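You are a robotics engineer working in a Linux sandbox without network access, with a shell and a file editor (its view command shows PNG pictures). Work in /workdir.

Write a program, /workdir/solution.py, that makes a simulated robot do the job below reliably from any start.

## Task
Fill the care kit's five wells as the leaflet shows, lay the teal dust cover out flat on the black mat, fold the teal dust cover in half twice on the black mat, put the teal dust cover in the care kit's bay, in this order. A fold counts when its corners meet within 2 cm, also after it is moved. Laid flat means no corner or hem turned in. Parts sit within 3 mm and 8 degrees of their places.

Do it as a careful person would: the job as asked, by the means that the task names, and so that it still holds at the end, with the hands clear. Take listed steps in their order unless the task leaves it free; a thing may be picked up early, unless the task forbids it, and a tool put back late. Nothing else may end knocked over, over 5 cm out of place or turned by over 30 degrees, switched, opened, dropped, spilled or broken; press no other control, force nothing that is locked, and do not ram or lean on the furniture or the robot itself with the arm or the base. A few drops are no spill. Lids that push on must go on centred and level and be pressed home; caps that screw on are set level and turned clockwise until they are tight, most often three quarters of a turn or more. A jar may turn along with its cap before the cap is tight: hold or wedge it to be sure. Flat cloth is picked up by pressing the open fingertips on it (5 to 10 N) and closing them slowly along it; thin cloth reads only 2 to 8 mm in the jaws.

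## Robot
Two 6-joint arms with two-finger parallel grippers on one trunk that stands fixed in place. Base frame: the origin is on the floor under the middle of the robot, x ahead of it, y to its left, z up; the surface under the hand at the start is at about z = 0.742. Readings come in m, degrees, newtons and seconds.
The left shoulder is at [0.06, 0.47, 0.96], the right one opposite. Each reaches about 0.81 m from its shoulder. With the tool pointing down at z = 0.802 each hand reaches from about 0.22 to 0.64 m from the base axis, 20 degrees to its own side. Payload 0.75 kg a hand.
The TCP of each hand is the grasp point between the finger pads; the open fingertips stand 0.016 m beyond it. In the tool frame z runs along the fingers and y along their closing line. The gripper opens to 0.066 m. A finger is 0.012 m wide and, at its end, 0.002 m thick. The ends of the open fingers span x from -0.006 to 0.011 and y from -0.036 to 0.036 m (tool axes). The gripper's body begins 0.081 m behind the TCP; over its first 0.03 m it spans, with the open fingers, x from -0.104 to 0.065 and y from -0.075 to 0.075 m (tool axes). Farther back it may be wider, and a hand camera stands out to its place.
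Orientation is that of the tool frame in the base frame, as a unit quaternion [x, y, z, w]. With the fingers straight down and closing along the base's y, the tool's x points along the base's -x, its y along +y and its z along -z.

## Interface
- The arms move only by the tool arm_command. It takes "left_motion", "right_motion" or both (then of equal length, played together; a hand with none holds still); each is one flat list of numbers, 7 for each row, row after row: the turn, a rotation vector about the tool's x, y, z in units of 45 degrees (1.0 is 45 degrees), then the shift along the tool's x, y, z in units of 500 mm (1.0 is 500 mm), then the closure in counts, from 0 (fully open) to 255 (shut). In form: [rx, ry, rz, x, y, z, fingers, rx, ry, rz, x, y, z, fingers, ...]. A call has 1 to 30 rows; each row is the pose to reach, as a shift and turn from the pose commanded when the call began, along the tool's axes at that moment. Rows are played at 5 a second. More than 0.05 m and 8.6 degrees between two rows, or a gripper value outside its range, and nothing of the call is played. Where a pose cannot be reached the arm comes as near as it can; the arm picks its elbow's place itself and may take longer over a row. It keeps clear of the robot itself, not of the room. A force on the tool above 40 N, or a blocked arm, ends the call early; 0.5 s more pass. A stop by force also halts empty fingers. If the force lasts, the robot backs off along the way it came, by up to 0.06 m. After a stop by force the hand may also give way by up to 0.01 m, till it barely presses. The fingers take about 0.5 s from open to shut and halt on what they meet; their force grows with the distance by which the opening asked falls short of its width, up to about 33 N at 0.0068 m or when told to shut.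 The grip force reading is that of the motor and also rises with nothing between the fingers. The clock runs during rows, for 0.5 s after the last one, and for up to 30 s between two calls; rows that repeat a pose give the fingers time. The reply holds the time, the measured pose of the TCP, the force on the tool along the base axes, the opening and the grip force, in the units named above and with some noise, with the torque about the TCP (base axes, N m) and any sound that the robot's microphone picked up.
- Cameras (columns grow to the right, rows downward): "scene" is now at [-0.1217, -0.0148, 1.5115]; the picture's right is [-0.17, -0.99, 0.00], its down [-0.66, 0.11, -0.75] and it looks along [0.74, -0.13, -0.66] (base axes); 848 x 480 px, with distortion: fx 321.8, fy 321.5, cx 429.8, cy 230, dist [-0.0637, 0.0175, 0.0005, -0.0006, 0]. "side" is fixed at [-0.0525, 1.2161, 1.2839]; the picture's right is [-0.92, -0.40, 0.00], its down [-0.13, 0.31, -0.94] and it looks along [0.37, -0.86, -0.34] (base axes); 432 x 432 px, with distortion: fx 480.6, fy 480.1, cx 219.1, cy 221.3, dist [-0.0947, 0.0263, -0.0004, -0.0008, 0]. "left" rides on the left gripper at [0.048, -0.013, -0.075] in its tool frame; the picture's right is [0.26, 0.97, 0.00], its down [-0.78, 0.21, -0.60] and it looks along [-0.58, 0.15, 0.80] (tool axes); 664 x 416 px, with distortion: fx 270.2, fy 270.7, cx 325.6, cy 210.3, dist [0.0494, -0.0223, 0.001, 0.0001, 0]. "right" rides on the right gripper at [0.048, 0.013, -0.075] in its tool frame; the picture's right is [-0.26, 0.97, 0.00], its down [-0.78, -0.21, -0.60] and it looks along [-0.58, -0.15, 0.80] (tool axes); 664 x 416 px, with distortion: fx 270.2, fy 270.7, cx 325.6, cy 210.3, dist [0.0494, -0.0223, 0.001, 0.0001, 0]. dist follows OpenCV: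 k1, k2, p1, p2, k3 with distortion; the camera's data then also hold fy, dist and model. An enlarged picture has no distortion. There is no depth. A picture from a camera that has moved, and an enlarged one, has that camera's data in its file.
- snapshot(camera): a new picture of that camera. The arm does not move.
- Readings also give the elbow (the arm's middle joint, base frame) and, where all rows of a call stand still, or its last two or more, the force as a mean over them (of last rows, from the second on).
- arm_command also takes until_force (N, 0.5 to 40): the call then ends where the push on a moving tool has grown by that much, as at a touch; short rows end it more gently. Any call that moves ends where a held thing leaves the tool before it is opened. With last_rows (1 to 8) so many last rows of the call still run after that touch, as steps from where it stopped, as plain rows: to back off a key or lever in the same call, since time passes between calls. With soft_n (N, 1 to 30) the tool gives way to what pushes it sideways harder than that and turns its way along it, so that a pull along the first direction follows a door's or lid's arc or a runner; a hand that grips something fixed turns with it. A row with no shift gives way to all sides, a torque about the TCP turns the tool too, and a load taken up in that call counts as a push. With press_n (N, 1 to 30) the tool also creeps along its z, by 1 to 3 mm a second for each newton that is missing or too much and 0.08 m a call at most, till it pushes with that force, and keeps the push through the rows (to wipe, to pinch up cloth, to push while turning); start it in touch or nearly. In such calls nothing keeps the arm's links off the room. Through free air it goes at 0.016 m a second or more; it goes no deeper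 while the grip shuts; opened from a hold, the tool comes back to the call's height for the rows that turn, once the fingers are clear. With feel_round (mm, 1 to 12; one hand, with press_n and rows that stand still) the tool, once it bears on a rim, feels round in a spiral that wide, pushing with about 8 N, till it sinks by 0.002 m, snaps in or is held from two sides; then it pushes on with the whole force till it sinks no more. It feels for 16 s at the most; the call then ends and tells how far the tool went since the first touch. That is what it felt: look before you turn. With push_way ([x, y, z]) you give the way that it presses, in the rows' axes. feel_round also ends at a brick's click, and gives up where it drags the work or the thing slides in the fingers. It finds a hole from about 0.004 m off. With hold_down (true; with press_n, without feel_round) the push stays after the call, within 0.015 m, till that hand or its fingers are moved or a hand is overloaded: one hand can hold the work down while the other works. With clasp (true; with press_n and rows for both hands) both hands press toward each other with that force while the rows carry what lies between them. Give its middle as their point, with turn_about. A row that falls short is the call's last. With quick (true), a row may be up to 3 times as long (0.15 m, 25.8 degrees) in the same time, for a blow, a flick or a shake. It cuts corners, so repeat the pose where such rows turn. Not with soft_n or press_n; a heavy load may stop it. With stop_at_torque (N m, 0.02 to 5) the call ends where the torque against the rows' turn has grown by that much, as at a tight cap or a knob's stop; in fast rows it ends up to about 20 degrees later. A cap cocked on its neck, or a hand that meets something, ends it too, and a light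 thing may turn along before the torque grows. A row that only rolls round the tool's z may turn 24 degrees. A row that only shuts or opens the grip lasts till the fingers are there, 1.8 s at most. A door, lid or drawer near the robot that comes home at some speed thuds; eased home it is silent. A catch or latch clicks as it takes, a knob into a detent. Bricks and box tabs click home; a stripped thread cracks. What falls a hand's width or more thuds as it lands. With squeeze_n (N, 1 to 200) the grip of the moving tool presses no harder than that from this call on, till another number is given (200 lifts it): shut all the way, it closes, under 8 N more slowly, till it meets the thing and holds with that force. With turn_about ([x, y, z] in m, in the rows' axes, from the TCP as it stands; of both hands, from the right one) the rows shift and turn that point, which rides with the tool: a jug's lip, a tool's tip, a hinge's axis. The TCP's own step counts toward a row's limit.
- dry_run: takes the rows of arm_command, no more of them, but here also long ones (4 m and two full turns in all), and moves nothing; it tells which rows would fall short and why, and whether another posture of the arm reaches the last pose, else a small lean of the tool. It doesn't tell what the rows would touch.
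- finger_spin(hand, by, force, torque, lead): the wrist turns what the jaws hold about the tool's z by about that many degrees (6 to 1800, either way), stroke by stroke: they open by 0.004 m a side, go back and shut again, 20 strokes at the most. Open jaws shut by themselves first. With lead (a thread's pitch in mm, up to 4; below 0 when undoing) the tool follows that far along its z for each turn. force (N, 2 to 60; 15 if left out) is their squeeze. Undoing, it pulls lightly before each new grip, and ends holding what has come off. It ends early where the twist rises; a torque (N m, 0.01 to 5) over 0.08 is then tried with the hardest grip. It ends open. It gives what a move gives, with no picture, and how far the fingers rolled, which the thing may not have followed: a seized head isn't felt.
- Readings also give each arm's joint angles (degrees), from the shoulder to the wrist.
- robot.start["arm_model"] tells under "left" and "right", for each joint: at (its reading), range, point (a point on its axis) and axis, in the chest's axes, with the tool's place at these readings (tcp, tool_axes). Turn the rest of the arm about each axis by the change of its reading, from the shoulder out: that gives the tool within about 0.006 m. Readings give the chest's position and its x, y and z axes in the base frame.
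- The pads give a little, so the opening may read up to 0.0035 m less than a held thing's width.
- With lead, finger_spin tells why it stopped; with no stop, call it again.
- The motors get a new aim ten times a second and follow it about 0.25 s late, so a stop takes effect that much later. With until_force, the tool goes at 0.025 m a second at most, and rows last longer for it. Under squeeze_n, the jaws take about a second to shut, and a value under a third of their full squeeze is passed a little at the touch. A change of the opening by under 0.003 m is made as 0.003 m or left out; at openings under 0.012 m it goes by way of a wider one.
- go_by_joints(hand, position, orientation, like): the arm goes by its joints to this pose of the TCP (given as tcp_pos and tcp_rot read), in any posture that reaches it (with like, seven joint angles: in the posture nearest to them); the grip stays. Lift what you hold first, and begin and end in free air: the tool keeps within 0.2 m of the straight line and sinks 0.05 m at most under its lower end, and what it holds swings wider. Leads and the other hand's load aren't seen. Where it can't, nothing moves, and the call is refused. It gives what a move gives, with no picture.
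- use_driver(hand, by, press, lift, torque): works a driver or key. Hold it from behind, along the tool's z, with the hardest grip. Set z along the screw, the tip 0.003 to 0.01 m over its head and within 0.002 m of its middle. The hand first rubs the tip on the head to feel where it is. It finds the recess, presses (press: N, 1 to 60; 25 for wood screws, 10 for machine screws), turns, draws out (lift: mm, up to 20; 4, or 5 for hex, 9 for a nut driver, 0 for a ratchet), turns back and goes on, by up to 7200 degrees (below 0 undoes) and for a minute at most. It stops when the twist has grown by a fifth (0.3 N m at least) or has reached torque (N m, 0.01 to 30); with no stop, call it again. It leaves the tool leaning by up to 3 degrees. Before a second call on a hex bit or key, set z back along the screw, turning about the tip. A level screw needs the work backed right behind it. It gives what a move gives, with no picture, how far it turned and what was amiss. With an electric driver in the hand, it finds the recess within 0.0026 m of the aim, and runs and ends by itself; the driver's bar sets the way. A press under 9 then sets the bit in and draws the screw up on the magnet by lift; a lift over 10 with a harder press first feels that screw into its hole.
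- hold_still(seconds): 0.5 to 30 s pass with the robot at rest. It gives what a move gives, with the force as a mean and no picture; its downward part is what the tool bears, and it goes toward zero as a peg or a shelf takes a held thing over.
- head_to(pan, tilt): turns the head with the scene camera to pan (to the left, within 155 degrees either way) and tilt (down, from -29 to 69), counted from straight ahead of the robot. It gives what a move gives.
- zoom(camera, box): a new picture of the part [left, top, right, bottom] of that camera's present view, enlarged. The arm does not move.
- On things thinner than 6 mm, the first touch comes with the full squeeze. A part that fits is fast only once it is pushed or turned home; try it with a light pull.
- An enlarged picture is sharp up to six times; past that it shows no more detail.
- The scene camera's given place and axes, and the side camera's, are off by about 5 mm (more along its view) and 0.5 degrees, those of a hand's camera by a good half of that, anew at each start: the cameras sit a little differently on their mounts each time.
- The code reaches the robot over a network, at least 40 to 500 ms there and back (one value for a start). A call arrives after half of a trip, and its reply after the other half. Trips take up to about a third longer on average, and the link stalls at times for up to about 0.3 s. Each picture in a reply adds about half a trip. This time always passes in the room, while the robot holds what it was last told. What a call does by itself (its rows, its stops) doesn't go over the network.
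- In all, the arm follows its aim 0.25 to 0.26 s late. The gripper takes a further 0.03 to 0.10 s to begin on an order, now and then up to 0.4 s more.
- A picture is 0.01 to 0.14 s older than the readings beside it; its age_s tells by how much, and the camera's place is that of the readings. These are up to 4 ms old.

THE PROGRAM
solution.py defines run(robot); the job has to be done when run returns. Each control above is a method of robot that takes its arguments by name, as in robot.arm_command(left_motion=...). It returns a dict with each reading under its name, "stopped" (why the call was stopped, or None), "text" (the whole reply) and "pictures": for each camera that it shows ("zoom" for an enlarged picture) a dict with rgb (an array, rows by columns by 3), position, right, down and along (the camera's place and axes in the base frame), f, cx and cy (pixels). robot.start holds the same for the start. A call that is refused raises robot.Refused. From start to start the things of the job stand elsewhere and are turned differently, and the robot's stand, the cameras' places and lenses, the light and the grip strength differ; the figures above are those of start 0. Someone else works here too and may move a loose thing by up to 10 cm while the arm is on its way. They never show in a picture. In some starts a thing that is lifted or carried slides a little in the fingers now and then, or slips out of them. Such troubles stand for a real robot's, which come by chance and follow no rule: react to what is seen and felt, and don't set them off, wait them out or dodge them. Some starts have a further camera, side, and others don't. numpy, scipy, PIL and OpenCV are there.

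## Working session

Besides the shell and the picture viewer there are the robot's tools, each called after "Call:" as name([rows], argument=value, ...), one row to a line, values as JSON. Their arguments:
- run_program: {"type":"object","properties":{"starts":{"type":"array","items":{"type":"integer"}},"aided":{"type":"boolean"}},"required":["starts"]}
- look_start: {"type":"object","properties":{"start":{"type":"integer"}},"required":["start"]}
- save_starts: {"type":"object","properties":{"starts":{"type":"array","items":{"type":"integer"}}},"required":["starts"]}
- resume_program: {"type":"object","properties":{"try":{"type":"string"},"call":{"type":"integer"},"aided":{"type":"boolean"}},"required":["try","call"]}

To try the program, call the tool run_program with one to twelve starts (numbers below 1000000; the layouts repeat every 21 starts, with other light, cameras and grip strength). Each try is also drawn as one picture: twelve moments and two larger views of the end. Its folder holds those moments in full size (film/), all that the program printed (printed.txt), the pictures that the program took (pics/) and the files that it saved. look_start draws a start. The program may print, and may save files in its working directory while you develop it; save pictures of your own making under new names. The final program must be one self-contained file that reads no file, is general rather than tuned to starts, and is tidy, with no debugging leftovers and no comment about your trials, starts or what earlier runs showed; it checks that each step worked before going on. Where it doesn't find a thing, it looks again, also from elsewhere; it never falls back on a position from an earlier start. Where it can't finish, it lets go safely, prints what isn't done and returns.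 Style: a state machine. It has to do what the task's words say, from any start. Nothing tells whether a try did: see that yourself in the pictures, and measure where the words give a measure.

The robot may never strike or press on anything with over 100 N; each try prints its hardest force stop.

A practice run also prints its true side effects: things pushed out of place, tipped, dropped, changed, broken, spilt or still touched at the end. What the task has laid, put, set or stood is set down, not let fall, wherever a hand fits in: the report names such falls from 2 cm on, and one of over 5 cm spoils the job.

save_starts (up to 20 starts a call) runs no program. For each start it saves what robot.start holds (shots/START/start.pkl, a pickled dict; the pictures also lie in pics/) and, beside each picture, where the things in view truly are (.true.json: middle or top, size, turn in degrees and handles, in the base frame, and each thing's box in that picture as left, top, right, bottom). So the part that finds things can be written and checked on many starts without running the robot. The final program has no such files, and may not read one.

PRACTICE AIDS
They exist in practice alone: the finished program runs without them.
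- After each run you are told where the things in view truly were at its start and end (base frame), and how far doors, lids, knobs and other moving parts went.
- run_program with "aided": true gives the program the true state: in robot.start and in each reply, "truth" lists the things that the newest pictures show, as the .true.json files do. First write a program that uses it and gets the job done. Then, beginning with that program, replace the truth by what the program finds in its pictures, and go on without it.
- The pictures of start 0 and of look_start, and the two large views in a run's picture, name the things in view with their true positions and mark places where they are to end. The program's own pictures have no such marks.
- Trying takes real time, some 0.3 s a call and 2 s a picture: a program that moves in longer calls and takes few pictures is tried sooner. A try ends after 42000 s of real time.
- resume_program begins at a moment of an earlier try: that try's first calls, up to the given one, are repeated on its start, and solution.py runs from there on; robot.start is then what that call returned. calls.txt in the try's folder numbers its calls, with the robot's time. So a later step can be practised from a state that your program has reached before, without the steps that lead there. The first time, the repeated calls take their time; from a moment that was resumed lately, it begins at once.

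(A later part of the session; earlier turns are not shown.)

```bash
cd /workdir/dev; cat p4_plan.py p6_cloth.py p7_moves.py 
```

```text
# ---------------------------------------------------------------- keeping clear of things

def box_points(low, high, step=0.025):
    """Points on the faces of a box."""
    axes = [np.linspace(a, b, max(2, round((b - a) / step) + 1)) for a, b in zip(low, high)]
    points = np.stack(np.meshgrid(*axes), -1).reshape(-1, 3)
    return points[(np.isclose(points, low) | np.isclose(points, high)).any(1)]


HAND_BOXES = np.array([[[-0.104, -0.075, -0.13], [0.065, 0.075, -0.081]],  # gripper body
                       [[0.034, -0.028, -0.09], [0.063, 0.028, -0.06]],  # hand camera
                       [[-0.04, -0.04, -0.24], [0.04, 0.04, -0.13]]])  # wrist
BODY_POINTS = np.vstack([box_points(*box) for box in HAND_BOXES])


def finger_points(opening):
    depth = np.array([0.0, 0.008, 0.018, 0.03, 0.045, 0.06, 0.08])
    return np.vstack([np.c_[TIP[0] + sx * (0.006 + 0.2 * depth),
                            sy * (opening / 2 + outer * (0.003 + 0.4 * depth)), TIP[2] - depth]
                      for sx in (-1, 0, 1) for sy in (-1, 1) for outer in (0, 1)])


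class Block:
    """Something that stands on the table: a rounded rectangle in plan, up to a height."""

    def __init__(self, centre, top, radius=0.0, half=(0.0, 0.0), turn=0.0):
        self.centre, self.top, self.radius, self.half = np.array(centre[:2], float), top, radius, np.array(half, float)
        self.axes = np.array([way(turn), way(turn + 90)])

    def aside(self, xy):
        """Distance in plan."""
        return length(np.maximum(abs((xy[..., :2] - self.centre) @ self.axes.T) - self.half, 0)) - self.radius

    def gap(self, points):
        aside, above = self.aside(points), points[..., 2] - self.top
        return np.hypot(np.maximum(aside, 0), np.maximum(above, 0)) + np.minimum(np.maximum(aside, above), 0)


class Heap(Block):
    """Crumpled cloth, within its silhouette."""

    def __init__(self, outline):
        super().__init__(outline.centre, MAT_Z + 0.075)
        self.outline = outline

    def aside(self, xy):
        return np.maximum(-self.outline.inside(xy), length(xy[..., :2] - self.centre) - 0.25)


def least_gap(blocks, points):
    return min((float(block.gap(points).min()) for block in blocks), default=1.0)


def hand_gap(pose, opening, blocks):
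    """The least distance from the hand to the blocks, and from all of it but the fingers to the mat."""
    body = pose[0] + BODY_POINTS @ pose[1].T
    fingers = pose[0] + finger_points(opening) @ pose[1].T
    return min(body[:, 2].min() - MAT_Z, least_gap(blocks, np.vstack([body, fingers])))


def forearm_gap(arm, q, blocks):
    points = arm.true_chain(q)[2]
    line = np.linspace(points[2], points[4], 8)
    return min(line[:, 2].min() - MAT_Z, least_gap(blocks, line)) - 0.045


def between_hands(first, second, opening=0.03):
    """The least distance between two hands."""
    if length(first[0] - second[0]) > 0.55:
        return 0.1
    gaps = []
    for one, two in ((first, second), (second, first)):
        local = (one[0] + np.vstack([BODY_POINTS, finger_points(opening)]) @ one[1].T - two[0]) @ two[1]
        for low, high in HAND_BOXES:
            gaps.append(length(np.maximum(np.maximum(low - local, local - high), 0)).min())
    return min(min(gaps), length(first[0] - second[0]) - opening - 0.02)


def leaned(arm, tip, axes, stretch=0.575):
    """The pose with the fingers' ends at tip, its axes swung away from the shoulder just enough to reach there."""
    pivot = at(-normal_of(way(arm.bearing(tip))), 0.0)
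    poses = [tip_pose(tip, rot(pivot * math.radians(swing)) @ axes) for swing in range(0, 112, 2)]
    stretches = np.array([arm.stretch(*pose) for pose in poses])
    return poses[int(np.argmax(stretches <= max(stretch, stretches.min())))]


def lifted(arm, pose, z):
    """The pose, raised to at least this height of the fingers' ends."""
    tip = pose[0] + pose[1] @ TIP
    return leaned(arm, at(tip, z), pose[1], max(0.585, arm.stretch(*pose))) if tip[2] < z else pose


def route(rig, goals, blocks, floors, load=None):
    """Postures that take hands up, across at the lowest clear one of these heights, and down to their goal poses.

    load holds the points, in the tool's frame, of what a hand carries.
    """
    best = None
    for floor in floors:
        try:
            rise = rig.trace({name: [lifted(rig[name], rig[name].pose, floor)] for name in goals}, 0.2, 38)
            above = {name: rig[name].posture(*lifted(rig[name], goal, floor)) for name, goal in goals.items()}
            if any(q is None for q in above.values()):
                continue
            descent = rig.trace({name: [goal] for name, goal in goals.items()}, 0.18, 38, above)
        except Trouble:
            continue
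        rows = 1 + int(max(np.max(abs(above[name] - rise[name][-1]) / np.radians([4.5, 5, 7, 8, 8, 8])) for name in goals))
        across = {name: np.linspace(rise[name][-1], above[name], rows + 1) for name in goals}
        gap = 1.0
        for k in range(rows + 1):
            poses = {name: rig[name].true_chain(across[name][k] if name in goals else rig[name].q)[:2] for name in HANDS}
            gap = min([gap, between_hands(*poses.values())] + [hand_gap(poses[name], 0.05, blocks) for name in goals])
            for name in goals if load is not None else ():
                points = poses[name][0] + load @ poses[name][1].T
                gap = min(gap, least_gap(blocks, points), points[:, 2].min() - MAT_Z)
        if best is None or gap > best[0]:
            best = gap, {name: rise[name][:-1] + list(across[name]) + descent[name][1:] for name in goals}
        if gap > 0.018:
            break
    if best is None or best[0] < 0.005:
        raise Trouble("there is no clear way for the hand")
    return best[1]


def travel(rig, goals, blocks, opening=None, floor=0.9):
    """Takes empty hands up, across and down to their goal poses."""
    for name in goals:
        arm = rig[name]
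        if arm.adrift:
            rig.move({name: [lifted(arm, arm.pose, floor)]})
            rig.jump(name, arm.q)
    postures = route(rig, goals, blocks, (floor, floor + 0.07, floor + 0.15))
    if not rig.follow(postures, opening):
        raise Trouble(f"the hand was stopped on its way: {rig.stopped}")
    rig.arrive(postures)


# ---------------------------------------------------------------- seeing the cloth

CLOTH = np.array([0.30, 0.44])  # along x and y, once it is laid out
STRIP, PACKET = CLOTH / [2, 1], CLOTH / 2
HEM_SPAN, DIAGONAL_SPAN = 0.422, 0.485  # between two pinches, when the cloth is taut
CLOTH_Z = MAT_Z + 0.0012

Tip = collections.namedtuple("Tip", "point inward angle clutter")


def teal(camera):
    """Mask of the cloth's colour."""
    red, green, blue = cv2.split(cv2.GaussianBlur(camera.rgb.astype(np.float32), (0, 0), 0.8))
    cyan = np.minimum(green, blue)
    return (cyan - red > 0.24 * cyan + 4) & (abs(green - blue) < 0.55 * (np.maximum(green, blue) - red))


def dark_lines(camera, mask):
    """The thin shadows that hems and folds throw on the cloth below them, from 0 to 1."""
    value = cv2.GaussianBlur(np.log(camera.rgb[..., 1:].astype(np.float32).mean(2) + 3), (0, 0), 1.0)
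    xx, yy, xy = (cv2.Sobel(value, -1, dx, dy, ksize=3) / 4 for dx, dy in ((2, 0), (0, 2), (1, 1)))
    ridge = (xx + yy) / 2 + np.hypot((xx - yy) / 2, xy)
    within = cv2.erode(mask.astype(np.uint8), np.ones((5, 5), np.uint8)) > 0
    grain = max(float(np.median(ridge[within])), 0.002) if within.any() else 1.0
    return cv2.dilate(np.clip(ridge / (3 * grain) - 1, 0, 1) * within, np.ones((3, 3), np.uint8))


class Outline:
    """The cloth's silhouette and the lines within it, laid onto the mat's plane."""

    def __init__(self, camera, contour, z):
        self.cut_off = bool(((contour < 2) | (contour > camera.size - 3)).any())
        points = camera.ground(ndimage.gaussian_filter1d(contour, 1.0, axis=0, mode="wrap"), z)[:, :2]
        if cv2.contourArea(points.astype(np.float32), True) < 0:
            points = points[::-1]
        closed = np.vstack([points, points[:1]])
        run = np.r_[0, np.cumsum(length(np.diff(closed, axis=0)))]
        marks = np.arange(0, run[-1], 0.001)
        self.points = np.c_[np.interp(marks, run, closed[:, 0]), np.interp(marks, run, closed[:, 1])]
        self.area = cv2.contourArea(points.astype(np.float32))
        self.grid = Grid(points.min(0) - 0.06, points.max(0) + 0.06, 0.001)
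        self.mask = self.grid.fill(points)
        self.centre = self.grid.xy[self.mask].mean(0)
        self.depth = self.grid.cell * (ndimage.distance_transform_edt(self.mask) - ndimage.distance_transform_edt(~self.mask))
        seen = cv2.fillPoly(np.zeros(camera.rgb.shape[:2], np.uint8), [contour.astype(np.int32)], 1)
        self.lines = self.grid.view(camera, z, dark_lines(camera, seen))
        self.tips = self.find_tips()

    def inside(self, xy):
        """How far inside the silhouette these points lie; below zero outside."""
        return self.grid.read(self.depth, xy, -0.06, 1)

    def find_tips(self):
        """The places where the silhouette comes to a point."""
        def opening_angle(reach):
            ahead, behind = (np.roll(self.points, k, 0) - self.points for k in (-reach, reach))
            angle = np.arctan2((normal_of(ahead) * behind).sum(1), (ahead * behind).sum(1)) % (2 * np.pi)
            return np.degrees(angle), unit(unit(ahead) + unit(behind))

        wide, inward = opening_angle(25)
        angle = 0.6 * wide + 0.4 * opening_angle(8)[0]
        tips = []
        for i in np.flatnonzero((angle == ndimage.minimum_filter1d(angle, 51, mode="wrap")) & (angle < 150)):
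            near = self.mask & (length(self.grid.xy - self.points[i]) < 0.035)
            tips.append(Tip(self.points[i], inward[i], angle[i], float(self.lines[near].mean()) if near.any() else 1.0))
        return tips

    def hem_between(self, start, end):
        """The likeliest hem from one point to another: the share of it that shows, and its length."""
        along, offsets = np.linspace(start, end, int(length(end - start) / 0.004)), np.arange(-0.06, 0.0601, 0.002)
        step = length(along[1] - along[0])
        places = along[:, None] + offsets[:, None] * normal_of(unit(end - start))
        shows = np.maximum(self.grid.read(self.lines, places, 0.0, 1), abs(self.inside(places)) < 0.003)
        moves = np.arange(-2, 3)
        detour = 2 * (np.hypot(1, moves * 0.002 / step) - 1)
        cost, origins = abs(offsets) * 1000, []
        for row in shows[1:]:
            options = np.array([np.roll(np.r_[cost, [1e3] * 2], move)[:-2] for move in moves]) + detour[:, None]
            origins.append(moves[options.argmin(0)])
            cost = options.min(0) + 1 - row
        path = [int(np.argmin(cost + abs(offsets) * 1000))]
        for origin in reversed(origins):
            path.append(path[-1] - origin[path[-1]])
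        path = np.array(path[::-1])
        rise = np.diff(ndimage.gaussian_filter1d(offsets[path], 2, mode="nearest"))
        return float(shows[np.arange(len(path)), path].mean()), float(np.hypot(step, rise).sum())

    def long_hems(self):
        """Pairs of tips that look like the ends of a long hem, as (doubt, left tip, right tip), best first."""
        found = []
        for one, two in itertools.combinations([tip for tip in self.tips if tip.angle < 135], 2):
            if CLOTH[1] - 0.09 < length(one.point - two.point) < CLOTH[1] + 0.025:
                share, span = self.hem_between(one.point, two.point)
                ends = sum(2 * tip.clutter + max(0.0, tip.angle - 100) / 100 for tip in (one, two))
                far_side = (one.point[0] + two.point[0]) / 2 > self.centre[0] + 0.02
                doubt = 4 * (1 - share) + 20 * max(0.0, abs(span - CLOTH[1] + 0.005) - 0.01) + ends + 0.3 * far_side
                found.append((doubt, *sorted((one, two), key=lambda tip: -tip.point[1])))
        return sorted(found, key=lambda hem: hem[0])

    def box(self):
        """Corners of the tightest rectangle: near left, far left, far right, near right."""
        corners = cv2.boxPoints(cv2.minAreaRect(self.points.astype(np.float32))).astype(float)
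        return corners[[np.argmax(corners @ way(direction)) for direction in (135, 45, -45, -135)]]

    def rectangle(self):
        """Middle of the tightest rectangle, the direction of its long sides, and its width and length."""
        middle, sides, turn = cv2.minAreaRect(self.points.astype(np.float32))
        return np.array(middle), way(turn if sides[0] > sides[1] else turn + 90), np.sort(sides)

    def edge(self, point, direction):
        """Where the silhouette ends along the direction, near this point."""
        steps = np.arange(-0.05, 0.05, 0.0005)
        within = steps[self.inside(point + steps[:, None] * direction) > 0]
        if not len(within):
            raise Trouble("the dust cover does not lie as it should")
        return point + direction * within.max()

    def corners(self):
        """The silhouette's outermost points toward the corners of its box."""
        box = self.box()
        outward = unit(box - np.roll(box, 1, 0)) + unit(box - np.roll(box, -1, 0))
        return self.points[np.argmax(self.points @ outward.T, 0)]

    def hem_corners(self):
        """The corners as the hems near them point to them; a curled tip does not mislead here."""
        box = self.box()
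        ways = np.stack([unit(box - np.roll(box, turn, 0)) for turn in (1, -1)], 1)
        return np.array([sum(out * (self.edge(corner - 0.055 * other, out) @ out) for out, other in (pair, pair[::-1]))
                         for corner, pair in zip(self.corners(), ways)])

    def tip_at(self, point):
        near = self.grid.xy[self.mask & (length(self.grid.xy - point) < 0.035)]
        return Tip(point, unit(near.mean(0) - point), 360 * len(near) * self.grid.cell ** 2 / (math.pi * 0.035 ** 2), 0.0)

    def bite(self, spot, jaw_way, widest):
        """Middle and opening of jaws that close through the spot: astride the cloth, or else across its nearer edge."""
        steps, direction = np.arange(-0.06, 0.0601, 0.001), way(jaw_way)
        lines = spot + steps[:, None, None] * direction + np.array([[-0.006], [0.0], [0.006]]) * normal_of(direction)
        free = (self.inside(lines) < 0).all(1)
        low, high = max(steps[free & (steps < 0)], default=-0.06), min(steps[free & (steps > 0)], default=0.06)
        if high - low < 0.052:
            return spot + direction * (low + high) / 2, min(high - low + 0.018, 0.064)
        edge, sign = (low, 1) if -low < high else (high, -1)
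        return spot + direction * (edge + sign * (widest / 2 - 0.007)), widest


def find_cloth(camera, z=CLOTH_Z):
    mask = cv2.morphologyEx(teal(camera).astype(np.uint8), cv2.MORPH_OPEN, np.ones((2, 2), np.uint8))
    mask = cv2.morphologyEx(mask, cv2.MORPH_CLOSE, np.ones((3, 3), np.uint8))
    contours = [c[:, 0].astype(float) for c in cv2.findContours(mask, cv2.RETR_EXTERNAL, cv2.CHAIN_APPROX_NONE)[0]
                if len(c) > 20]
    contours = [c for c in contours if (camera.ray(c)[:, 2] < -0.2).all() and camera.ground(c, z)[:, 0].min() < 0.8]
    if not contours:
        return None
    outline = Outline(camera, max(contours, key=lambda c: cv2.contourArea(c.astype(np.float32))), z)
    return outline if outline.area > 0.003 else None

# ---------------------------------------------------------------- handling the containers

SQUEEZE = 24.0

# the hand, how high on the item and how deep it grips, its axes there and at the goal, the goal, and whether that is a well
Move = collections.namedtuple("Move", "name height depth take put goal packs")


def swing_onto(start, end):
    """The shortest turn that takes one direction onto another."""
    normal = cross(start, end)
    return rot(unit(normal) * math.atan2(length(normal), start @ end))


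def stands(place):
    return place.axis[2] > 0.8


def grip_pose(place, axes, height, depth):
    """The pose in which the fingers reach so deep past the item's axis, at this height on it."""
    return tip_pose(place.foot + height * place.axis + depth * axes[:, 2], axes)


def best_grip(arm, place, tilt, height, depth, opening, blocks):
    """The best axes for a hand that is tilted so far against the item's axis: (cost, axes) or None."""
    options, frame = [], swing_onto(UP, place.axis)
    for azimuth in heading(place.axis) + np.arange(0, 360, 15):
        axes = frame @ attitude(azimuth, tilt)
        pose = grip_pose(place, axes, height, depth)
        swing, stretch = wrap(azimuth_of(axes) - arm.bearing(pose[0])), arm.stretch(*pose)
        if axes[2, 2] < -0.55 and abs(axes[2, 1]) < 0.2 and abs(swing) < 140 and 0.24 < stretch < 0.583:
            gap = hand_gap(pose, opening, blocks)
            if gap > 0.003:
                view = least_gap(blocks, np.linspace(place.foot, pose[0] + axes @ CAMERA_PLACE + 0.03 * UP, 12))
                cost = (8 * (1 + axes[2, 2]) + (swing / 90) ** 2 + 60 * max(stretch - 0.565, 0)
                        + 200 * max(0.016 - gap, 0) + 150 * np.clip(0.012 - view, 0, 0.02))
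                options.append((cost, axes, pose))
    for cost, axes, pose in sorted(options, key=lambda option: option[0]):
        q = arm.posture(*pose)
        if q is not None and abs(q[5]) < 2.6 and q[4] > 0.3 and forearm_gap(arm, q, blocks) > 0.01:
            return cost, axes
    return None


def clear_opening(item, packs=False):
    return min(2 * item.radius + (0.009 if packs else 0.022), FULL_OPENING)


def plan_move(arms, item, place, goal, blocks, packs=False):
    """The best way for one of these arms to take the item from its place to the goal; or None."""
    if stands(place):
        tilts, height, depth = range(0, 30 if packs else 50, 10), item.grip, 0.007
    else:
        tilts = (-45, 45, -36, 36, -54, 54) if stands(goal) else (-90, 90, -70, 70, -55, 55)
        height, depth = item.height / 2, min(item.radius - 0.004, 0.01)
    moves = []
    for arm, tilt in itertools.product(arms, tilts):
        take = best_grip(arm, place, tilt, height, depth, clear_opening(item), blocks)
        put = take and best_grip(arm, goal, tilt, height, depth, clear_opening(item, packs), blocks)
        if put:
            moves.append((take[0] + put[0], Move(arm.name, height, depth, take[1], put[1], goal, packs)))
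    return min(moves, key=lambda move: move[0])[1] if moves else None


def grips(arm, item):
    return abs(arm.opening - 2 * item.radius + 0.001) < 0.006


class Load:
    """An item in a hand: its place in the tool's frame, and how its near side looks from the hand camera."""

    def __init__(self, arm, item, place, camera):
        self.arm, self.item = arm, item
        pos, axes = arm.pose
        self.foot, self.axis = (place.foot - pos) @ axes * [1, 0, 1], unit(place.axis @ axes * [1, 0, 1])
        self.facing = unit(cross(cross(self.axis, CAMERA_PLACE - self.foot), self.axis))
        self.marks = self.markings(camera, self.foot, self.axis, self.facing)

    @property
    def place(self):
        pos, axes = self.arm.pose
        return Place(pos + axes @ self.foot, axes @ self.axis)

    @property
    def points(self):
        return hull_points(self.item, Place(self.foot, self.axis))

    def held(self):
        return grips(self.arm, self.item)

    def pose_for(self, place, axes):
        """The tool's pose, with axes near these, that brings the item to this place."""
        axes = swing_onto(axes @ self.axis, place.axis) @ axes
        return place.foot - axes @ self.foot, axes

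    def markings(self, camera, feet, axis, facing):
        """The changes of shade along lines up the item's near side, for each of these places of its foot."""
        pos, axes = self.arm.pose
        angles = np.radians(np.linspace(-50, 50, 15))[:, None, None]
        lines = (self.item.radius * (np.cos(angles) * facing + np.sin(angles) * cross(axis, facing))
                 + np.outer(np.arange(0.003, self.item.rings[-1][0] + 0.004, 0.001), axis))
        shades = sample(np.log(camera.rgb.min(2) + 20.0), camera.pixel(pos + (feet[..., None, None, :] + lines) @ axes.T), 0.0)
        changes = np.tanh(8 * ndimage.gaussian_filter1d(shades, 1.0, order=1, mode="nearest"))
        return unit(changes.reshape(*feet.shape[:-1], -1))

    def review(self, camera):
        """Finds out from the hand's picture how the item has slid in the fingers; True if it has swung in them."""
        options, slides, pivot = [], np.arange(-0.024, 0.0241, 0.0005), TIP - [0.0, 0.0, 0.007]
        for swing in (degrees for degrees in range(-45, 46) if not 0 < abs(degrees) < 5):
            turn = rot([0.0, math.radians(swing), 0.0])
            feet = pivot + (self.foot - pivot + np.outer(slides, self.axis)) @ turn.T
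            match = self.markings(camera, feet, turn @ self.axis, turn @ self.facing) @ self.marks - 3 * abs(slides)
            options.append((match.max() - 0.12 * bool(swing), feet[match.argmax()], turn, swing))
        match, foot, turn, swing = max(options, key=lambda option: option[0])
        hook("review", self, match, foot, swing)
        if match > 0.4:
            self.foot, self.axis, self.facing = foot, turn @ self.axis, turn @ self.facing
        return match > 0.4 and swing != 0
```

```bash
cd /workdir/dev; cat p7_pinch.py devkit.py view.py
```

```text
# ---------------------------------------------------------------- handling the cloth

STIFFNESS = np.array([340.0, 340.0, 340.0, 100.0, 100.0, 100.0])  # N m a radian, for each joint
PRESS = 7.0
LAYER = 0.002


class Slip(Trouble):
    """What a hand held has left it."""


class Pinch:
    """Where and how a hand pinches cloth.

    layers counts the cloth under the finger on the tool's -y and +y side; still is the side (-1 or 1) whose
    finger stays put while the other sweeps, or 0 if both move.
    """

    def __init__(self, point, azimuth, tilt, opening, layers, still=0, cost=0.0):
        self.point, self.azimuth, self.tilt, self.opening = np.array(point[:2], float), azimuth, tilt, opening
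        self.layers, self.still, self.cost = layers, still, cost
        self.base = MAT_Z

    def pose(self, rise=0.0, opening=None):
        """The tool's pose once the jaws have closed to this opening."""
        opening = max(self.opening if opening is None else opening, 2 * LAYER * max(*self.layers, 1))
        low, high = (max(LAYER * count - 0.001, 0.0006) for count in self.layers)
        bank = float(np.clip((high - low) / opening, -0.12, 0.12))
        centre = self.point + self.still * way(self.azimuth + 90) * (self.opening - opening) / 2
        level = (low + high) / 2 + self.still * (high - low - bank * opening) / 2
        level += 0.005 * abs(math.sin(math.radians(self.tilt)))
        return tip_pose(at(centre, self.base + level + rise), attitude(self.azimuth, self.tilt, math.degrees(bank)))

    def shut(self):
        """Where the fingers meet."""
        return self.point + self.still * way(self.azimuth + 90) * self.opening / 2


def azimuth_of(axes):
    return heading(axes[:, 1]) - 90


def upright(arm, tip, azimuth):
    """The pose with the fingers' ends at tip, as upright as the reach and as near the azimuth as the wrist allows."""
    bearing = arm.bearing(tip)
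    return leaned(arm, np.asarray(tip, float), attitude(bearing + np.clip(wrap(azimuth - bearing), -120, 120)))


def pinch_options(arm, point, jaw_way, opening, layers, still, blocks, cost=0.0):
    """The ways, best first, in which the arm can pinch with jaws that close along jaw_way."""
    options = []
    for flip in (1, -1):
        azimuth = jaw_way - 90 * flip
        swing = wrap(azimuth - arm.bearing(point))
        for tilt in (-40, -34, -28, -20, -10, 0, 10, 20, 28, 34, 40) if abs(swing) < 145 else ():
            plan = Pinch(point, azimuth, tilt, opening, layers[::flip], still * flip)
            stretch = [arm.stretch(*plan.pose(0.0, width)) for width in (opening, 0.0)]
            plan.cost = cost + (tilt / 25) ** 2 + (swing / 80) ** 2 + max(0, max(stretch) - 0.57) * 80
            if min(stretch) > 0.24 and max(stretch) < 0.588:
                options.append(plan)
    for plan in sorted(options, key=lambda plan: plan.cost):
        if hand_gap(plan.pose(), opening, blocks) > 0.005:
            q = arm.posture(*plan.pose())
            if q is not None and abs(q[5]) < 2.6 and q[4] > 0.3 and forearm_gap(arm, q, blocks) > 0.01:
                yield plan


def plan_pinch(arm, outline, spot, jaw_way, blocks, weight=1.0):
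    """The best way for this arm to pinch the cloth at the spot, with jaws closing about along jaw_way; or None."""
    plans = []
    for off in sorted(range(-60, 61, 10), key=abs):
        cost = weight * (off / 20) ** 2
        if all(cost < plan.cost for plan in plans):
            point, opening = outline.bite(spot, jaw_way + off, 0.056)
            layers = (outline.inside(point + np.outer([-1, 1], way(jaw_way + off)) * opening / 2) > 0).astype(int)
            plans += itertools.islice(pinch_options(arm, point, jaw_way + off, opening, layers, layers[1] - layers[0],
                                                    blocks, cost), 1)
    return min(plans, key=lambda plan: plan.cost, default=None)


def plan_tip_pinch(arm, outline, tip, blocks):
    """A pinch astride a pointed tip, or across the edge of a blunt one."""
    pointed = tip.angle < 118
    spot = tip.point + tip.inward * (0.022 if tip.angle < 85 else 0.016)
    return plan_pinch(arm, outline, spot, heading(tip.inward) + 90 * pointed, blocks, weight=1.0 if pointed else 0.3)


def holds(arm):
    return arm.grip > 250 and arm.opening > 0.0003


def pressed(rig, postures, openings, forces):
    """Rows that follow the postures while the jaws change and the fingertips press down with these forces."""
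    tracks = {}
    for name, track in postures.items():
        tracks[name] = rig.aims(name, track, openings.get(name))
        for row, q, force in zip(tracks[name], track[1:], np.linspace(*forces, len(track))[1:]):
            pos, _, points, ways = rig[name].chain(q)
            row[:6] -= force * Arm.jacobian(pos, points, ways)[2] / STIFFNESS
    return tracks


def touch_down(rig, poses, force):
    """Lowers the fingertips to these poses and presses; returns the postures at which they touch."""
    descent = rig.trace({name: [pose] for name, pose in poses.items()}, 0.035, 36)
    tracks = pressed(rig, descent, {}, (0.0, 0.0))
    for name, track in tracks.items():
        pos, _, points, ways = rig[name].chain(descent[name][-1])
        track.append(track[-1] - np.r_[force * Arm.jacobian(pos, points, ways)[2] / STIFFNESS, 0])
    rig.send(tracks)
    return {name: track[-1] for name, track in descent.items()}


def dab(rig, spots, blocks=None, layers=1):
    """Presses cloth flat at these spots with shut fingers; without blocks, the hands go straight there."""
    def poses(rise):
        return {name: upright(rig[name], at(spot, MAT_Z + rise), rig[name].bearing(spot)) for name, spot in spots.items()}

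    above = {name: [pose] for name, pose in poses(0.04).items()}
    if blocks is None:
        rig.move(above, opening=0.0)
    else:
        travel(rig, poses(0.04), blocks, 0.0)
    touch_down(rig, poses(0.001 + layers * LAYER), 5.0)
    rig.move(above, 0.08)


def pinch(rig, plans, blocks):
    """Presses the open fingertips down, closes them slowly and lifts a little; returns the hands that hold cloth."""
    travel(rig, {name: plan.pose(0.035) for name, plan in plans.items()}, blocks,
           {name: plan.opening for name, plan in plans.items()})
    return pinch_here(rig, plans)


def pinch_here(rig, plans):
    hook("hover", rig, plans)
    postures = {name: [q] for name, q in touch_down(rig, {name: plan.pose() for name, plan in plans.items()}, PRESS).items()}
    hook("down", rig, plans)
    for share in np.linspace(1, 0, 17)[1:]:
        for name, plan in plans.items():
            q = rig[name].solve(*plan.pose(0.0, share * plan.opening), postures[name][-1])
            postures[name].append(postures[name][-1] if q is None else q)
    tracks = pressed(rig, postures, dict.fromkeys(plans, 0.0), (PRESS, 0.7 * PRESS))
    while tracks and not rig.send(tracks):
        done = max(int(min(np.interp(-rig[name].opening, [-plan.opening, 0], [0, 16]) for name, plan in plans.items())),
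                   20 - len(next(iter(tracks.values()))))
        tracks = {name: track[done - 16:] for name, track in tracks.items()} if done < 16 else None
    hook("shut", rig, plans)
    rig.jaws(plans, 0.0)
    for _ in range(3):
        if rig.move({name: [plan.pose(0.035, 0.0)] for name, plan in plans.items()}, speed=0.05, opening=0.0):
            break
    hook("lift", rig, plans)
    return [name for name in plans if holds(rig[name])]


def carry_along(rig, postures, holders=None):
    """Moves hands, of which these or all hold something, and goes on after a stop as long as they still hold it."""
    for _ in range(4):
        arrived = rig.follow(postures)
        if not all(holds(rig[name]) for name in holders or postures):
            raise Slip("the load slipped out of the fingers")
        if arrived:
            return
        done = int(np.argmin(sum(length(np.array(track) - rig[name].q) for name, track in postures.items())))
        postures = {name: [rig[name].q] + track[min(done + 1, len(track) - 1):] for name, track in postures.items()}
    raise Trouble(f"the hand keeps being stopped: {rig.stopped}")


def carry(rig, paths, speed=0.13):
    carry_along(rig, rig.trace(paths, speed, 36))


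def held_path(rig, pinches, steps, floors=None):
    """Poses that carry what these pinches hold, taut and as one piece, through steps of (place, rise, turn).

    floors gives the least rise for a hand that has to stay higher.
    """
    poses = {name: plan.pose(0.0, 0.0) for name, plan in pinches.items()}
    tips = {name: pos + axes @ TIP for name, (pos, axes) in poses.items()}
    middle, paths = np.mean(list(tips.values()), 0), {}
    for name, (_, axes) in poses.items():
        offset = tips[name] - middle + 0.0013 * unit(tips[name] - middle)
        turns = [rot(UP * math.radians(turn)) for *_, turn in steps]
        floor = (floors or {}).get(name, 0.0)
        paths[name] = [leaned(rig[name], at(place, middle[2] + max(rise, floor)) + turn @ offset, turn @ axes, 0.585)
                       for (place, rise, _), turn in zip(steps, turns)]
    return paths


def let_go(rig, aways, opening=0.03):
    """Opens the jaws, each toward the given direction while its other finger stays put, and lifts them clear."""
    starts = {}
    for name, away in aways.items():
        axes = rig[name].pose[1]
        shift = axes[:, 1] * float(np.clip(3 * (at(away, 0.0) @ axes[:, 1]), -1, 1)) * opening / 2
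        starts[name] = rig[name].tip + at(shift, max(shift[2], 0.0) + 0.001), axes
    rig.move({name: [leaned(rig[name], tip, axes, 0.588)] for name, (tip, axes) in starts.items()}, 0.02, opening=opening)
    rig.move({name: [leaned(rig[name], tip + at(aways[name] * out, up), axes, 0.588) for out, up in ((0.004, 0.025), (0.01, 0.06))]
              for name, (tip, axes) in starts.items()}, speed=0.08, opening=opening)

# ================= DEV
import pickle, time, os, json, io, glob
np.set_printoptions(precision=4,suppress=True,linewidth=200)
class Spy:
    def __init__(s,robot): s._r=robot; s.start=robot.start; s.Refused=robot.Refused; s.n=0; s.truth=robot.start.get('truth'); s.t=robot.start.get('t',0); s.last=robot.start
    def __getattr__(s,k):
        f=getattr(s._r,k)
        def g(**kw):
            s.n+=1; r=f(**kw)
            if r.get('truth'): s.truth=r['truth']
            if 't' in r: s.t=r['t']; s.last=r
            if r.get('stopped'): print('   [stopped]',s.n,r['stopped'])
            for line in str(r.get('text','')).split('\n'):
                if 'out of reach' in line: print('   [reply]',s.n,line[:200])
            for key in r:
                if 'short' in key or 'sound' in key or 'hear' in key: print('   [reply]',s.n,key,r[key])
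            return r
        return g
    def thing(s,n):
        for t in s.truth or []:
            if n in t['name']: return t
LOG=[]
def keep(job,cam,tag,**kw):
    d=dict(cam.__dict__); d.update(tag=tag,n=job.rig.robot.n,truth=job.rig.robot.truth,poses={h:(*job.rig[h].pose,job.rig[h].opening) for h in HANDS},**kw)
    with open('log.pkl','ab') as f: pickle.dump(d,f)
    return cam
def start_key(robot):
    s=robot.start['pictures']['scene']; return '%.1f_%.1f_%.1f'%(s['f'],s['cx'],s['cy'])
def ckpt(job,**kw):
    rig=job.rig; spy=rig.robot; rig.robot=None; head=rig.head
    if head is not None: rig.head=copy.copy(head); rig.head.rgb=None
    with open('ckpt_%d.pkl'%spy.n,'wb') as f: pickle.dump(dict(key=np.r_[spy.t,spy.last['left_tcp_pos'],spy.last['right_tcp_pos']],n=spy.n,blob=dumps(job),kw=kw),f)
    rig.robot=spy; rig.head=head
class _P(pickle.Pickler):
    def persistent_id(s,o):
        if isinstance(o,type) and globals().get(o.__name__) is o and o.__module__==Job.__module__: return o.__name__
class _U(pickle.Unpickler):
    def persistent_load(s,n): return globals()[n]
def dumps(o):
    b=io.BytesIO(); _P(b,protocol=2).dump(o); return b.getvalue()
def loads(b): return _U(io.BytesIO(b)).load()
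def resumed(robot):
    st=robot.start; key=np.r_[st['t'],st['left_tcp_pos'],st['right_tcp_pos']]; best=None
    for fn in glob.glob('/workdir/runs/*/ckpt_*.pkl'):
        d=pickle.load(open(fn,'rb')); e=abs(d['key']-key)@np.r_[.01,np.ones(6)]
        if best is None or e<best[0]: best=e,fn,d
    print('resumed from',best[:2]); job=loads(best[2]['blob']); spy=Spy(robot); spy.n=best[2]['n']; job.rig.robot=spy; job.rig.note(dict(st,stopped=None)); job.kw=best[2]['kw']
    return spy,job,job.rig
def use_cal(job,fn):
    d=pickle.load(open(fn,'rb')); rig=job.rig
    for h in HANDS: rig[h].fit=d[h]
    job.mat=Mat(*d['mat']); rig.head_turn,rig.head_shift=d['head']; rig.look('scene')
def quick_setup(robot):
    if robot.start['t']>0: return resumed(robot)
    spy=Spy(robot); job=Job(spy); rig=job.rig; fn='/workdir/dev/cache/cal_%s.pkl'%start_key(robot)
    job.survey()
    if os.path.exists(fn): use_cal(job,fn)
    else:
        job.calibrate(); d={h:rig[h].fit for h in HANDS}; d['mat']=(job.mat.centre,job.mat.turn); d['head']=(rig.head_turn,rig.head_shift)
        pickle.dump(d,open('cal_%s.pkl'%start_key(robot),'wb'))
    return spy,job,rig
def dev_blocks(job):
    c=job.mat.centre; job.kit=Kit([.3285,c[1]-.395],0)
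    return [job.kit.block]+[block_of(ITEMS[k],job.kit.seat(k)) for k in range(5)]+(find_leaflet(job.rig.head,job.mat) or [Block(c+[.33,0.03],.85,half=(.1,.25)),Block(c+[.37,0.03],1.01,half=(.08,.25))])
def gaps(job,tag):
    t=job.rig.robot.thing('cover')
    if t is None: return print(tag,'no truth')
    C=np.array(t['own_corners']); D=length(C[:,None]-C[None]); P=length(C[:,None,:2]-C[None,:,:2])
    print('G %-9s n%d t%.0f top %.3f rel %s max %.0f plan %.0f sides %s w %s'%(tag,job.rig.robot.n,job.rig.robot.t,t['top_z'],np.round((C-np.r_[C[:,:2].mean(0),MAT_Z])*1e3).astype(int).tolist(),D.max()*1e3,P.max()*1e3,np.round(length(C-np.roll(C,-1,0))*1e3).astype(int),[round(job.rig[h].opening*1e3,1) for h in HANDS]))
def own(spy): return np.array(spy.thing('cover')['own_corners'])
def status(rig,h,goal=None,tag=''):
    a=rig[h]; p,R=a.pose
    print('%s n%d t%.1f %s tip'%(tag,rig.robot.n,rig.robot.t,h[0]),a.tip,'' if goal is None else 'err %s %s dq %s'%(((p-goal[0])*1e3).round(1),np.degrees(rotvec(R@goal[1].T)).round(1),np.degrees(a.q-a.solve(*goal,a.q)).round(2)),'F',a.force,'w',a.opening,lean(rig,h))

import builtins
def print(*a,**k):
    with open('out.txt','a') as f: builtins.print(*a,**k,file=f)
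def cover(spy):
    t=spy.thing('cover')
    return None if t is None else 'open %.2f top %.3f corners %s'%(t['lies_open'],t['top_z'],t['own_corners'])
_send=Rig.send
def _logged_send(self,tracks,**o):
    ok=_send(self,tracks,**o)
    with open('joints.pkl','ab') as f:
        pickle.dump(dict(n=self.robot.n,ok=ok,moved=list(tracks),**{h:(self[h].aim.copy(),self[h].q.copy(),self[h].force,np.array(self.robot.last[h+'_torque']),self[h].adrift,self[h].jacobian(*[self[h].chain(self[h].q)[i] for i in (0,2,3)]),self[h].load(*[self[h].chain(self[h].q)[i] for i in (0,2,3)])) for h in HANDS}),f)
    return ok
Rig.send=_logged_send
def variant(tag):
    for k in range(100):
        try: os.mkdir('/workdir/dev/cache/var_%s_%d'%(tag,k)); return k
        except FileExistsError: pass
def lean(rig,h): R=rig[h].pose[1]; return 'bank %.2f tilt %.2f'%(np.degrees(np.arcsin(R[2,1])),np.degrees(np.arcsin(R[2,0])))
def corners_txt(spy):
    t=spy.thing('cover')
    if t is None: return None
    C=np.array(t['own_corners']); return 'open %.2f top %.3f %s sides %s diag %s'%(t['lies_open'],t['top_z'],C.tolist(),length(C-np.roll(C,-1,0)).round(3),length(C[:2]-C[2:]).round(3))
PICS={'hover':False,'down':False,'lift':True}
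def item_truth(spy,k):
    t=spy.thing(('tub','bottle','tap tube','gun','vial')[k] if k else 'grease tub'); return t and (t['centre'],t['tilt'])
def in_hand(job):
    t=item_truth(job.rig.robot,job.number); l=job.load
    return t and 'true-believed %s tilt %s believed %.1f'%(((np.array(t[0])-middle_of(l.item,l.place))*1e3).round(0),t[1],np.degrees(np.arccos(min(1,l.place.axis[2]))))
def hook(kind,*a):
    if kind=='kit': job,cam,sh=a; keep(job,cam,'kit'); print('  kit',job.kit.centre,round(job.kit.turn,2),sh.round(2),'true bay',(job.rig.robot.thing('bay') or {}).get('top'))
    elif kind=='left': keep(a[0],a[1],'left')
    elif kind=='seated' and (length(a[2])>.004 or a[3]<.38): job,k,d,sh=a; print('  seated?',k,(d*1e3).round(1),round(sh,2),item_truth(job.rig.robot,k))
    elif kind=='found':
        job,k,f=a
        if job.places[k].axis[2]<.99 or max(x[0] for x in f)<1.5: print('  found',k,[round(x[0],2) for x in f],job.places[k],item_truth(job.rig.robot,k))
    elif kind=='plan': v=a[0].move; print('  PLAN',a[0].number,v.name,'packs' if v.packs else v.goal,'lean %.0f az %.0f > %.0f'%(np.degrees(np.arccos(min(1,-v.take[2,2]))),azimuth_of(v.take),azimuth_of(v.put)))
    elif kind=='grasp': job,cam,p,q,sh=a; keep(job,cam,'grasp%d%s'%(job.number,job.move.name[0])); print('  hover shift',((q.foot-p.foot)*1e3).round(1),'share %.2f'%sh,q.axis,item_truth(job.rig.robot,job.number))
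    elif kind=='at': job,pose=a; print('  at err',((job.load.arm.pose[0]-pose[0])*1e3).round(1),'hold',job.load.foot,job.load.axis)
    elif kind=='over': job,cam=a; keep(job,cam,'over%d%s'%(job.number,job.move.name[0]),load=tuple(job.load.place)); print('  over w %.4f'%job.load.arm.opening,in_hand(job))
    elif kind=='review': l,m,f,sw=a; print('  review match %.2f slide %.1f swing %d'%(m,(f-l.foot)@l.axis*1e3,sw))
    elif kind in('held','home'):
        job=a[0]; cam=a[1]; keep(job,cam,'%s%d%s'%(kind,job.number,job.move.name[0]),load=tuple(job.load.place)); print('  ',kind,in_hand(job))
    elif kind=='astray': rig,h,q=a; print('  ASTRAY',h,np.degrees(rig[h].q-q).round(1))
    elif kind=='wells': job,k,sh=a; print('  wells',((k.seat(job.number).foot-job.kit.seat(job.number).foot)*1e3).round(1),round(k.turn-job.kit.turn,2),sh.round(2))
    elif kind=='lowered': job,p=a; l=job.load; print('  lowered %.3f err'%p.foot[2],((l.place.foot-p.foot)*1e3).round(1),'tilt',np.degrees(l.place.axis[:2]).round(1),'F',l.arm.force,'w',l.arm.opening)
    elif kind=='felt': print('  FELT',in_hand(a[0]))
    elif kind in('hover','down','shut','lift'):
        rig,P=a
        for h,p in P.items():
            if kind=='hover': print('  PINCH',h,'cost %.2f'%p.cost,p.point,'w %.3f az %.0f tilt %.0f'%(p.opening,p.azimuth,p.tilt),p.layers,p.still)
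            else: status(rig,h,None,'  '+kind+' off %s'%((rig[h].pose[0]-p.pose(.035*(kind=='lift'),None if kind=='down' else 0)[0])*1e3).round(1))
            if PICS.get(kind): keep(JOB,rig.look(h),kind+h[0])
    elif kind=='open':
        rig,P=a; print('  opened',corners_txt(rig.robot))
        for h in P: keep(JOB,rig.look(h),kind+h[0])
    elif kind=='see':
        job,cam,tag=a; keep(job,cam,tag); print('SEE',tag,job.rig.robot.n,corners_txt(job.rig.robot),'area',job.cloth and round(job.cloth.area,4))
        if tag in('strip','rough','packet'): gaps(job,tag); print('   rect',job.cloth.rectangle())
    elif kind=='stage':
        gaps(a[0],a[1])
        if a[1]=='laid' and len(a[0].pinches)==2: keep(a[0],a[0].rig.enlarge(at(a[0].mat.place([[-.2,-.5 if a[0].mat.centre[1]>0 else -.28],[.15,-.28],[.15,.25],[-.2,.25]]),MAT_Z)),'strip'); [keep(a[0],a[0].rig.look(h),'strip'+h[0]) for h in HANDS]
    elif kind=='jib':
        job,O,ex,ey=a; F=np.array([at(ex,0),at(unit(ey),0),UP]); O=at(O,MAT_Z)
        print('  JIB tip',(F@(job.rig['right'].tip-O)*1e3).round().astype(int),'corners',((own(job.rig.robot)-O)@F.T*1e3).round().astype(int).tolist())
    elif kind=='half':
        job=a[0]; m=(job.rig['left'].tip+job.rig['right'].tip)/2; keep(job,job.rig.enlarge(np.array([m+[dx,dy,dz] for dx in(-.17,.15) for dy in(-.27,.27) for dz in(0,-.1)])),'half'); gaps(job,'half')
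    elif kind=='ridge':
        gaps(a[0],'ridge')
    elif kind=='hanging' and not PICS.get('hanging'): gaps(a[0],'hanging')
    elif kind=='hanging':
        job=a[0]; m=(job.rig['left'].tip+job.rig['right'].tip)/2; d=job.rig['left'].tip-m; d=d+unit(d)*.04; keep(job,job.rig.enlarge(np.array([m+d+[0,0,.02],m-d+[0,0,.02],m+d+[-.02,0,-.19],m-d+[-.02,0,-.19]])),'hanging'); gaps(job,'hanging')
    elif kind=='hung':
        job=a[0]; y=job.mat.centre[1]; keep(job,job.rig.enlarge(np.array([[.205,y-.28,1.02],[.205,y+.28,1.02],[.205,y,.72]])),'hung'); print('HUNG',corners_txt(job.rig.robot),[job.rig[h].opening for h in HANDS])
    elif kind=='folded':
        job,goals=a
        for h in goals: status(job.rig,h,None,'  folded goal %s'%goals[h]); keep(job,job.rig.look(h),'folded'+h[0])
        print('  ',corners_txt(job.rig.robot))
    elif kind=='bay':
        job=a[0]; x,y=job.kit.bay; keep(job,job.rig.enlarge(at([[x-.25,y-.16],[x-.25,y+.16],[x+.2,y-.16],[x+.2,y+.16]],MAT_Z)),'bay'); print('BAY',corners_txt(job.rig.robot)); gaps(job,'bay')
ITEM_STATES=('next_item','search','plan_item','grasp','deliver','set_down','insert','recover_item')
def drive(job,state,limit,until=()):
    global JOB; JOB=job; spy=job.rig.robot; import traceback; fails=0
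    while state and spy.t<limit and state not in until:
        print('== STATE',state,spy.n,'t %.0f'%spy.t); ckpt(job,state=state)
        try: state=getattr(job,state)()
        except Trouble as e:
            print('SLIP' if isinstance(e,Slip) else 'TROUBLE',e); fails+=1
            state=None if state.startswith('recover') or fails>9 else 'recover_item' if state in ITEM_STATES else 'recover'
        except Exception: print(traceback.format_exc()); break
    print('== END',state,spy.n,spy.t); ckpt(job,state=state)
import sys,pickle,glob,re,numpy as np,cv2
def load(run):
    L=[]
    with open(f'/workdir/runs/{run}/log.pkl','rb') as f:
        while True:
            try: L.append(pickle.load(f))
            except EOFError: return L
def sheet(ims,n,w,out='a.png'):
    T=[]
    for tag,im in ims:
        h=int(w*482/848); s=min(w/im.shape[1],h/im.shape[0]); r=cv2.resize(im,None,fx=s,fy=s,interpolation=cv2.INTER_AREA); c=np.zeros((h,w,3),np.uint8); c[:r.shape[0],:r.shape[1]]=r[:h,:w]
        cv2.putText(c,tag,(3,13),0,.45,(255,0,0),1); T.append(c)
    while len(T)%n: T.append(T[0]*0)
    cv2.imwrite('/workdir/pics/'+out,np.vstack([np.hstack(T[i:i+n]) for i in range(0,len(T),n)])[...,::-1])
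if __name__=='__main__':
    pat,n,w=sys.argv[1],int(sys.argv[2]),int(sys.argv[3]); ims=[]
    for run in sys.argv[4:]:
        for e in load(run):
            if re.search(pat,e['tag']): ims.append((f"{run.split('start')[1]}:{e['n']} {e['tag']}",e.get('drawn',e['rgb'])))
    sheet(ims,n,w); print(len(ims))
```

```bash
cd /workdir/dev; sed -n 296,372p p8_job.py; ls ../runs | tail -10; python3 view.py 'near|shut|tail|landed$' 4 480 082_start1 082_start3 082_start6 082_start12 082_start13 082_start20
```

```text
        goal = self.move.goal
        self.lower(Place(goal.foot + 0.006 * UP, goal.axis), 2)
        for depth in (0.002, 0.005):
            if self.lower(Place(goal.foot - depth * UP, goal.axis), 2) > 0.0015:
                break
        seen = self.load.place
        self.places[self.number] = Place(at(seen.foot, goal.foot[2]), goal.axis)
        self.release(clear_opening(ITEMS[self.number]))
        return "plan_item" if stands(goal) and self.tries[self.number] == 1 else "next_item"

    def feel_for_well(self):
        """Lets the foot of the load circle on the rim till it sinks; True if it has."""
        rig, load, name = self.rig, self.load, self.move.name
        rig.move({name: [load.arm.pose]})
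        rig.send({name: [np.r_[load.arm.aim, load.arm.grip]] * 3}, press_n=9, feel_round=4, push_way=(-load.axis).tolist())
        load.arm.aim, load.arm.adrift = load.arm.q - load.arm.play(load.arm.q)[0], True
        hook("felt", self)
        return not load.review(rig.look(name)) and load.place.foot[2] < WELL_Z - 0.003

    def insert(self):
        """Lowers the container into its well, feeling for it if it meets the rim, and presses it home."""
        rig, number, load, name = self.rig, self.number, self.load, self.move.name
        for height, rows in ((0.015, 3), (0.007, 2)):
            self.lower(self.kit.seat(number, WELL_Z + height), rows)
        rig.settle({name: load.pose_for(self.kit.seat(number, WELL_Z + 0.005), self.move.put)}, 0.0008, 2)
        blocked = any(self.lower(self.kit.seat(number, WELL_Z - depth), 2) > 0.0027 for depth in (0.0, 0.0035, 0.008))
        if not blocked or self.feel_for_well():
            for depth in (0.002, 0.005):
                if self.lower(Place(at(load.place.foot, FLOOR_Z - depth), UP), 3) > 0.002:
                    break
            camera = rig.look(name)
            hook("home", self, camera)
            if not load.review(camera) and load.place.foot[2] < FLOOR_Z + 0.012:
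                self.places[number] = self.kit.seat(number)
                self.packed.add(number)
                self.release(clear_opening(load.item, True))
                self.blocks = self.around(None) + [self.kit.block]
                return "next_item"
        self.tries[number] += 1
        if self.tries[number] >= 7:
            raise Trouble(f"the {load.item.name} does not go into its well")
        return "deliver"

    def recover_item(self):
        """Puts back what the hand still holds, and starts on the container afresh."""
        if self.load is not None and self.load.held():
            place = self.places[self.number]
            self.bring(Place(place.foot + 0.02 * UP, place.axis), self.move.take)
            self.move = self.move._replace(goal=place, put=self.move.take, packs=False)
            self.set_down()
        elif self.load is not None:
            self.release(clear_opening(self.load.item))
            self.rig.wait(2.0)
        return "next_item"

    # ------------------------------------------------------------ spreading the cloth

    def see_cloth(self, tag):
        for grow in ((0.04, 0.08), (0.2, 0.45)):
            camera = self.rig.enlarge(at(self.mat.place((MAT_HALF + grow) * [[-1, -1], [1, -1], [1, 1], [-1, 1]]), MAT_Z))
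            self.cloth = find_cloth(camera)
            hook("see", self, camera, tag)
            if self.cloth is not None and (self.holder or not self.cloth.cut_off):
                break
        if self.cloth is None:
            raise Trouble("the dust cover is not in sight")
        return self.cloth

    def lies_flat(self, cloth):
        """True if the silhouette is the whole rectangle, on the mat and with four sharp corners."""
        if cloth.area < 0.985 * CLOTH.prod():
            return False
        corners, tips = cloth.hem_corners(), cloth.corners()
        sides = length(corners - np.roll(corners, -1, 0)) - np.tile(CLOTH, 2)
        blunt = ((corners - tips) * unit(corners - cloth.centre)).sum(1)
        print("flat?", round(cloth.area / CLOTH.prod(), 3), sides.round(3), blunt.round(3), abs(self.mat.local(tips)).max(0).round(3))
        return sides.min() > -0.025 and blunt.max() < 0.0115 and (abs(self.mat.local(tips)) < MAT_HALF).all()
080_start11
081_start11
082_start1
082_start12
082_start13
082_start19
082_start2
082_start20
082_start3
082_start6
24
```

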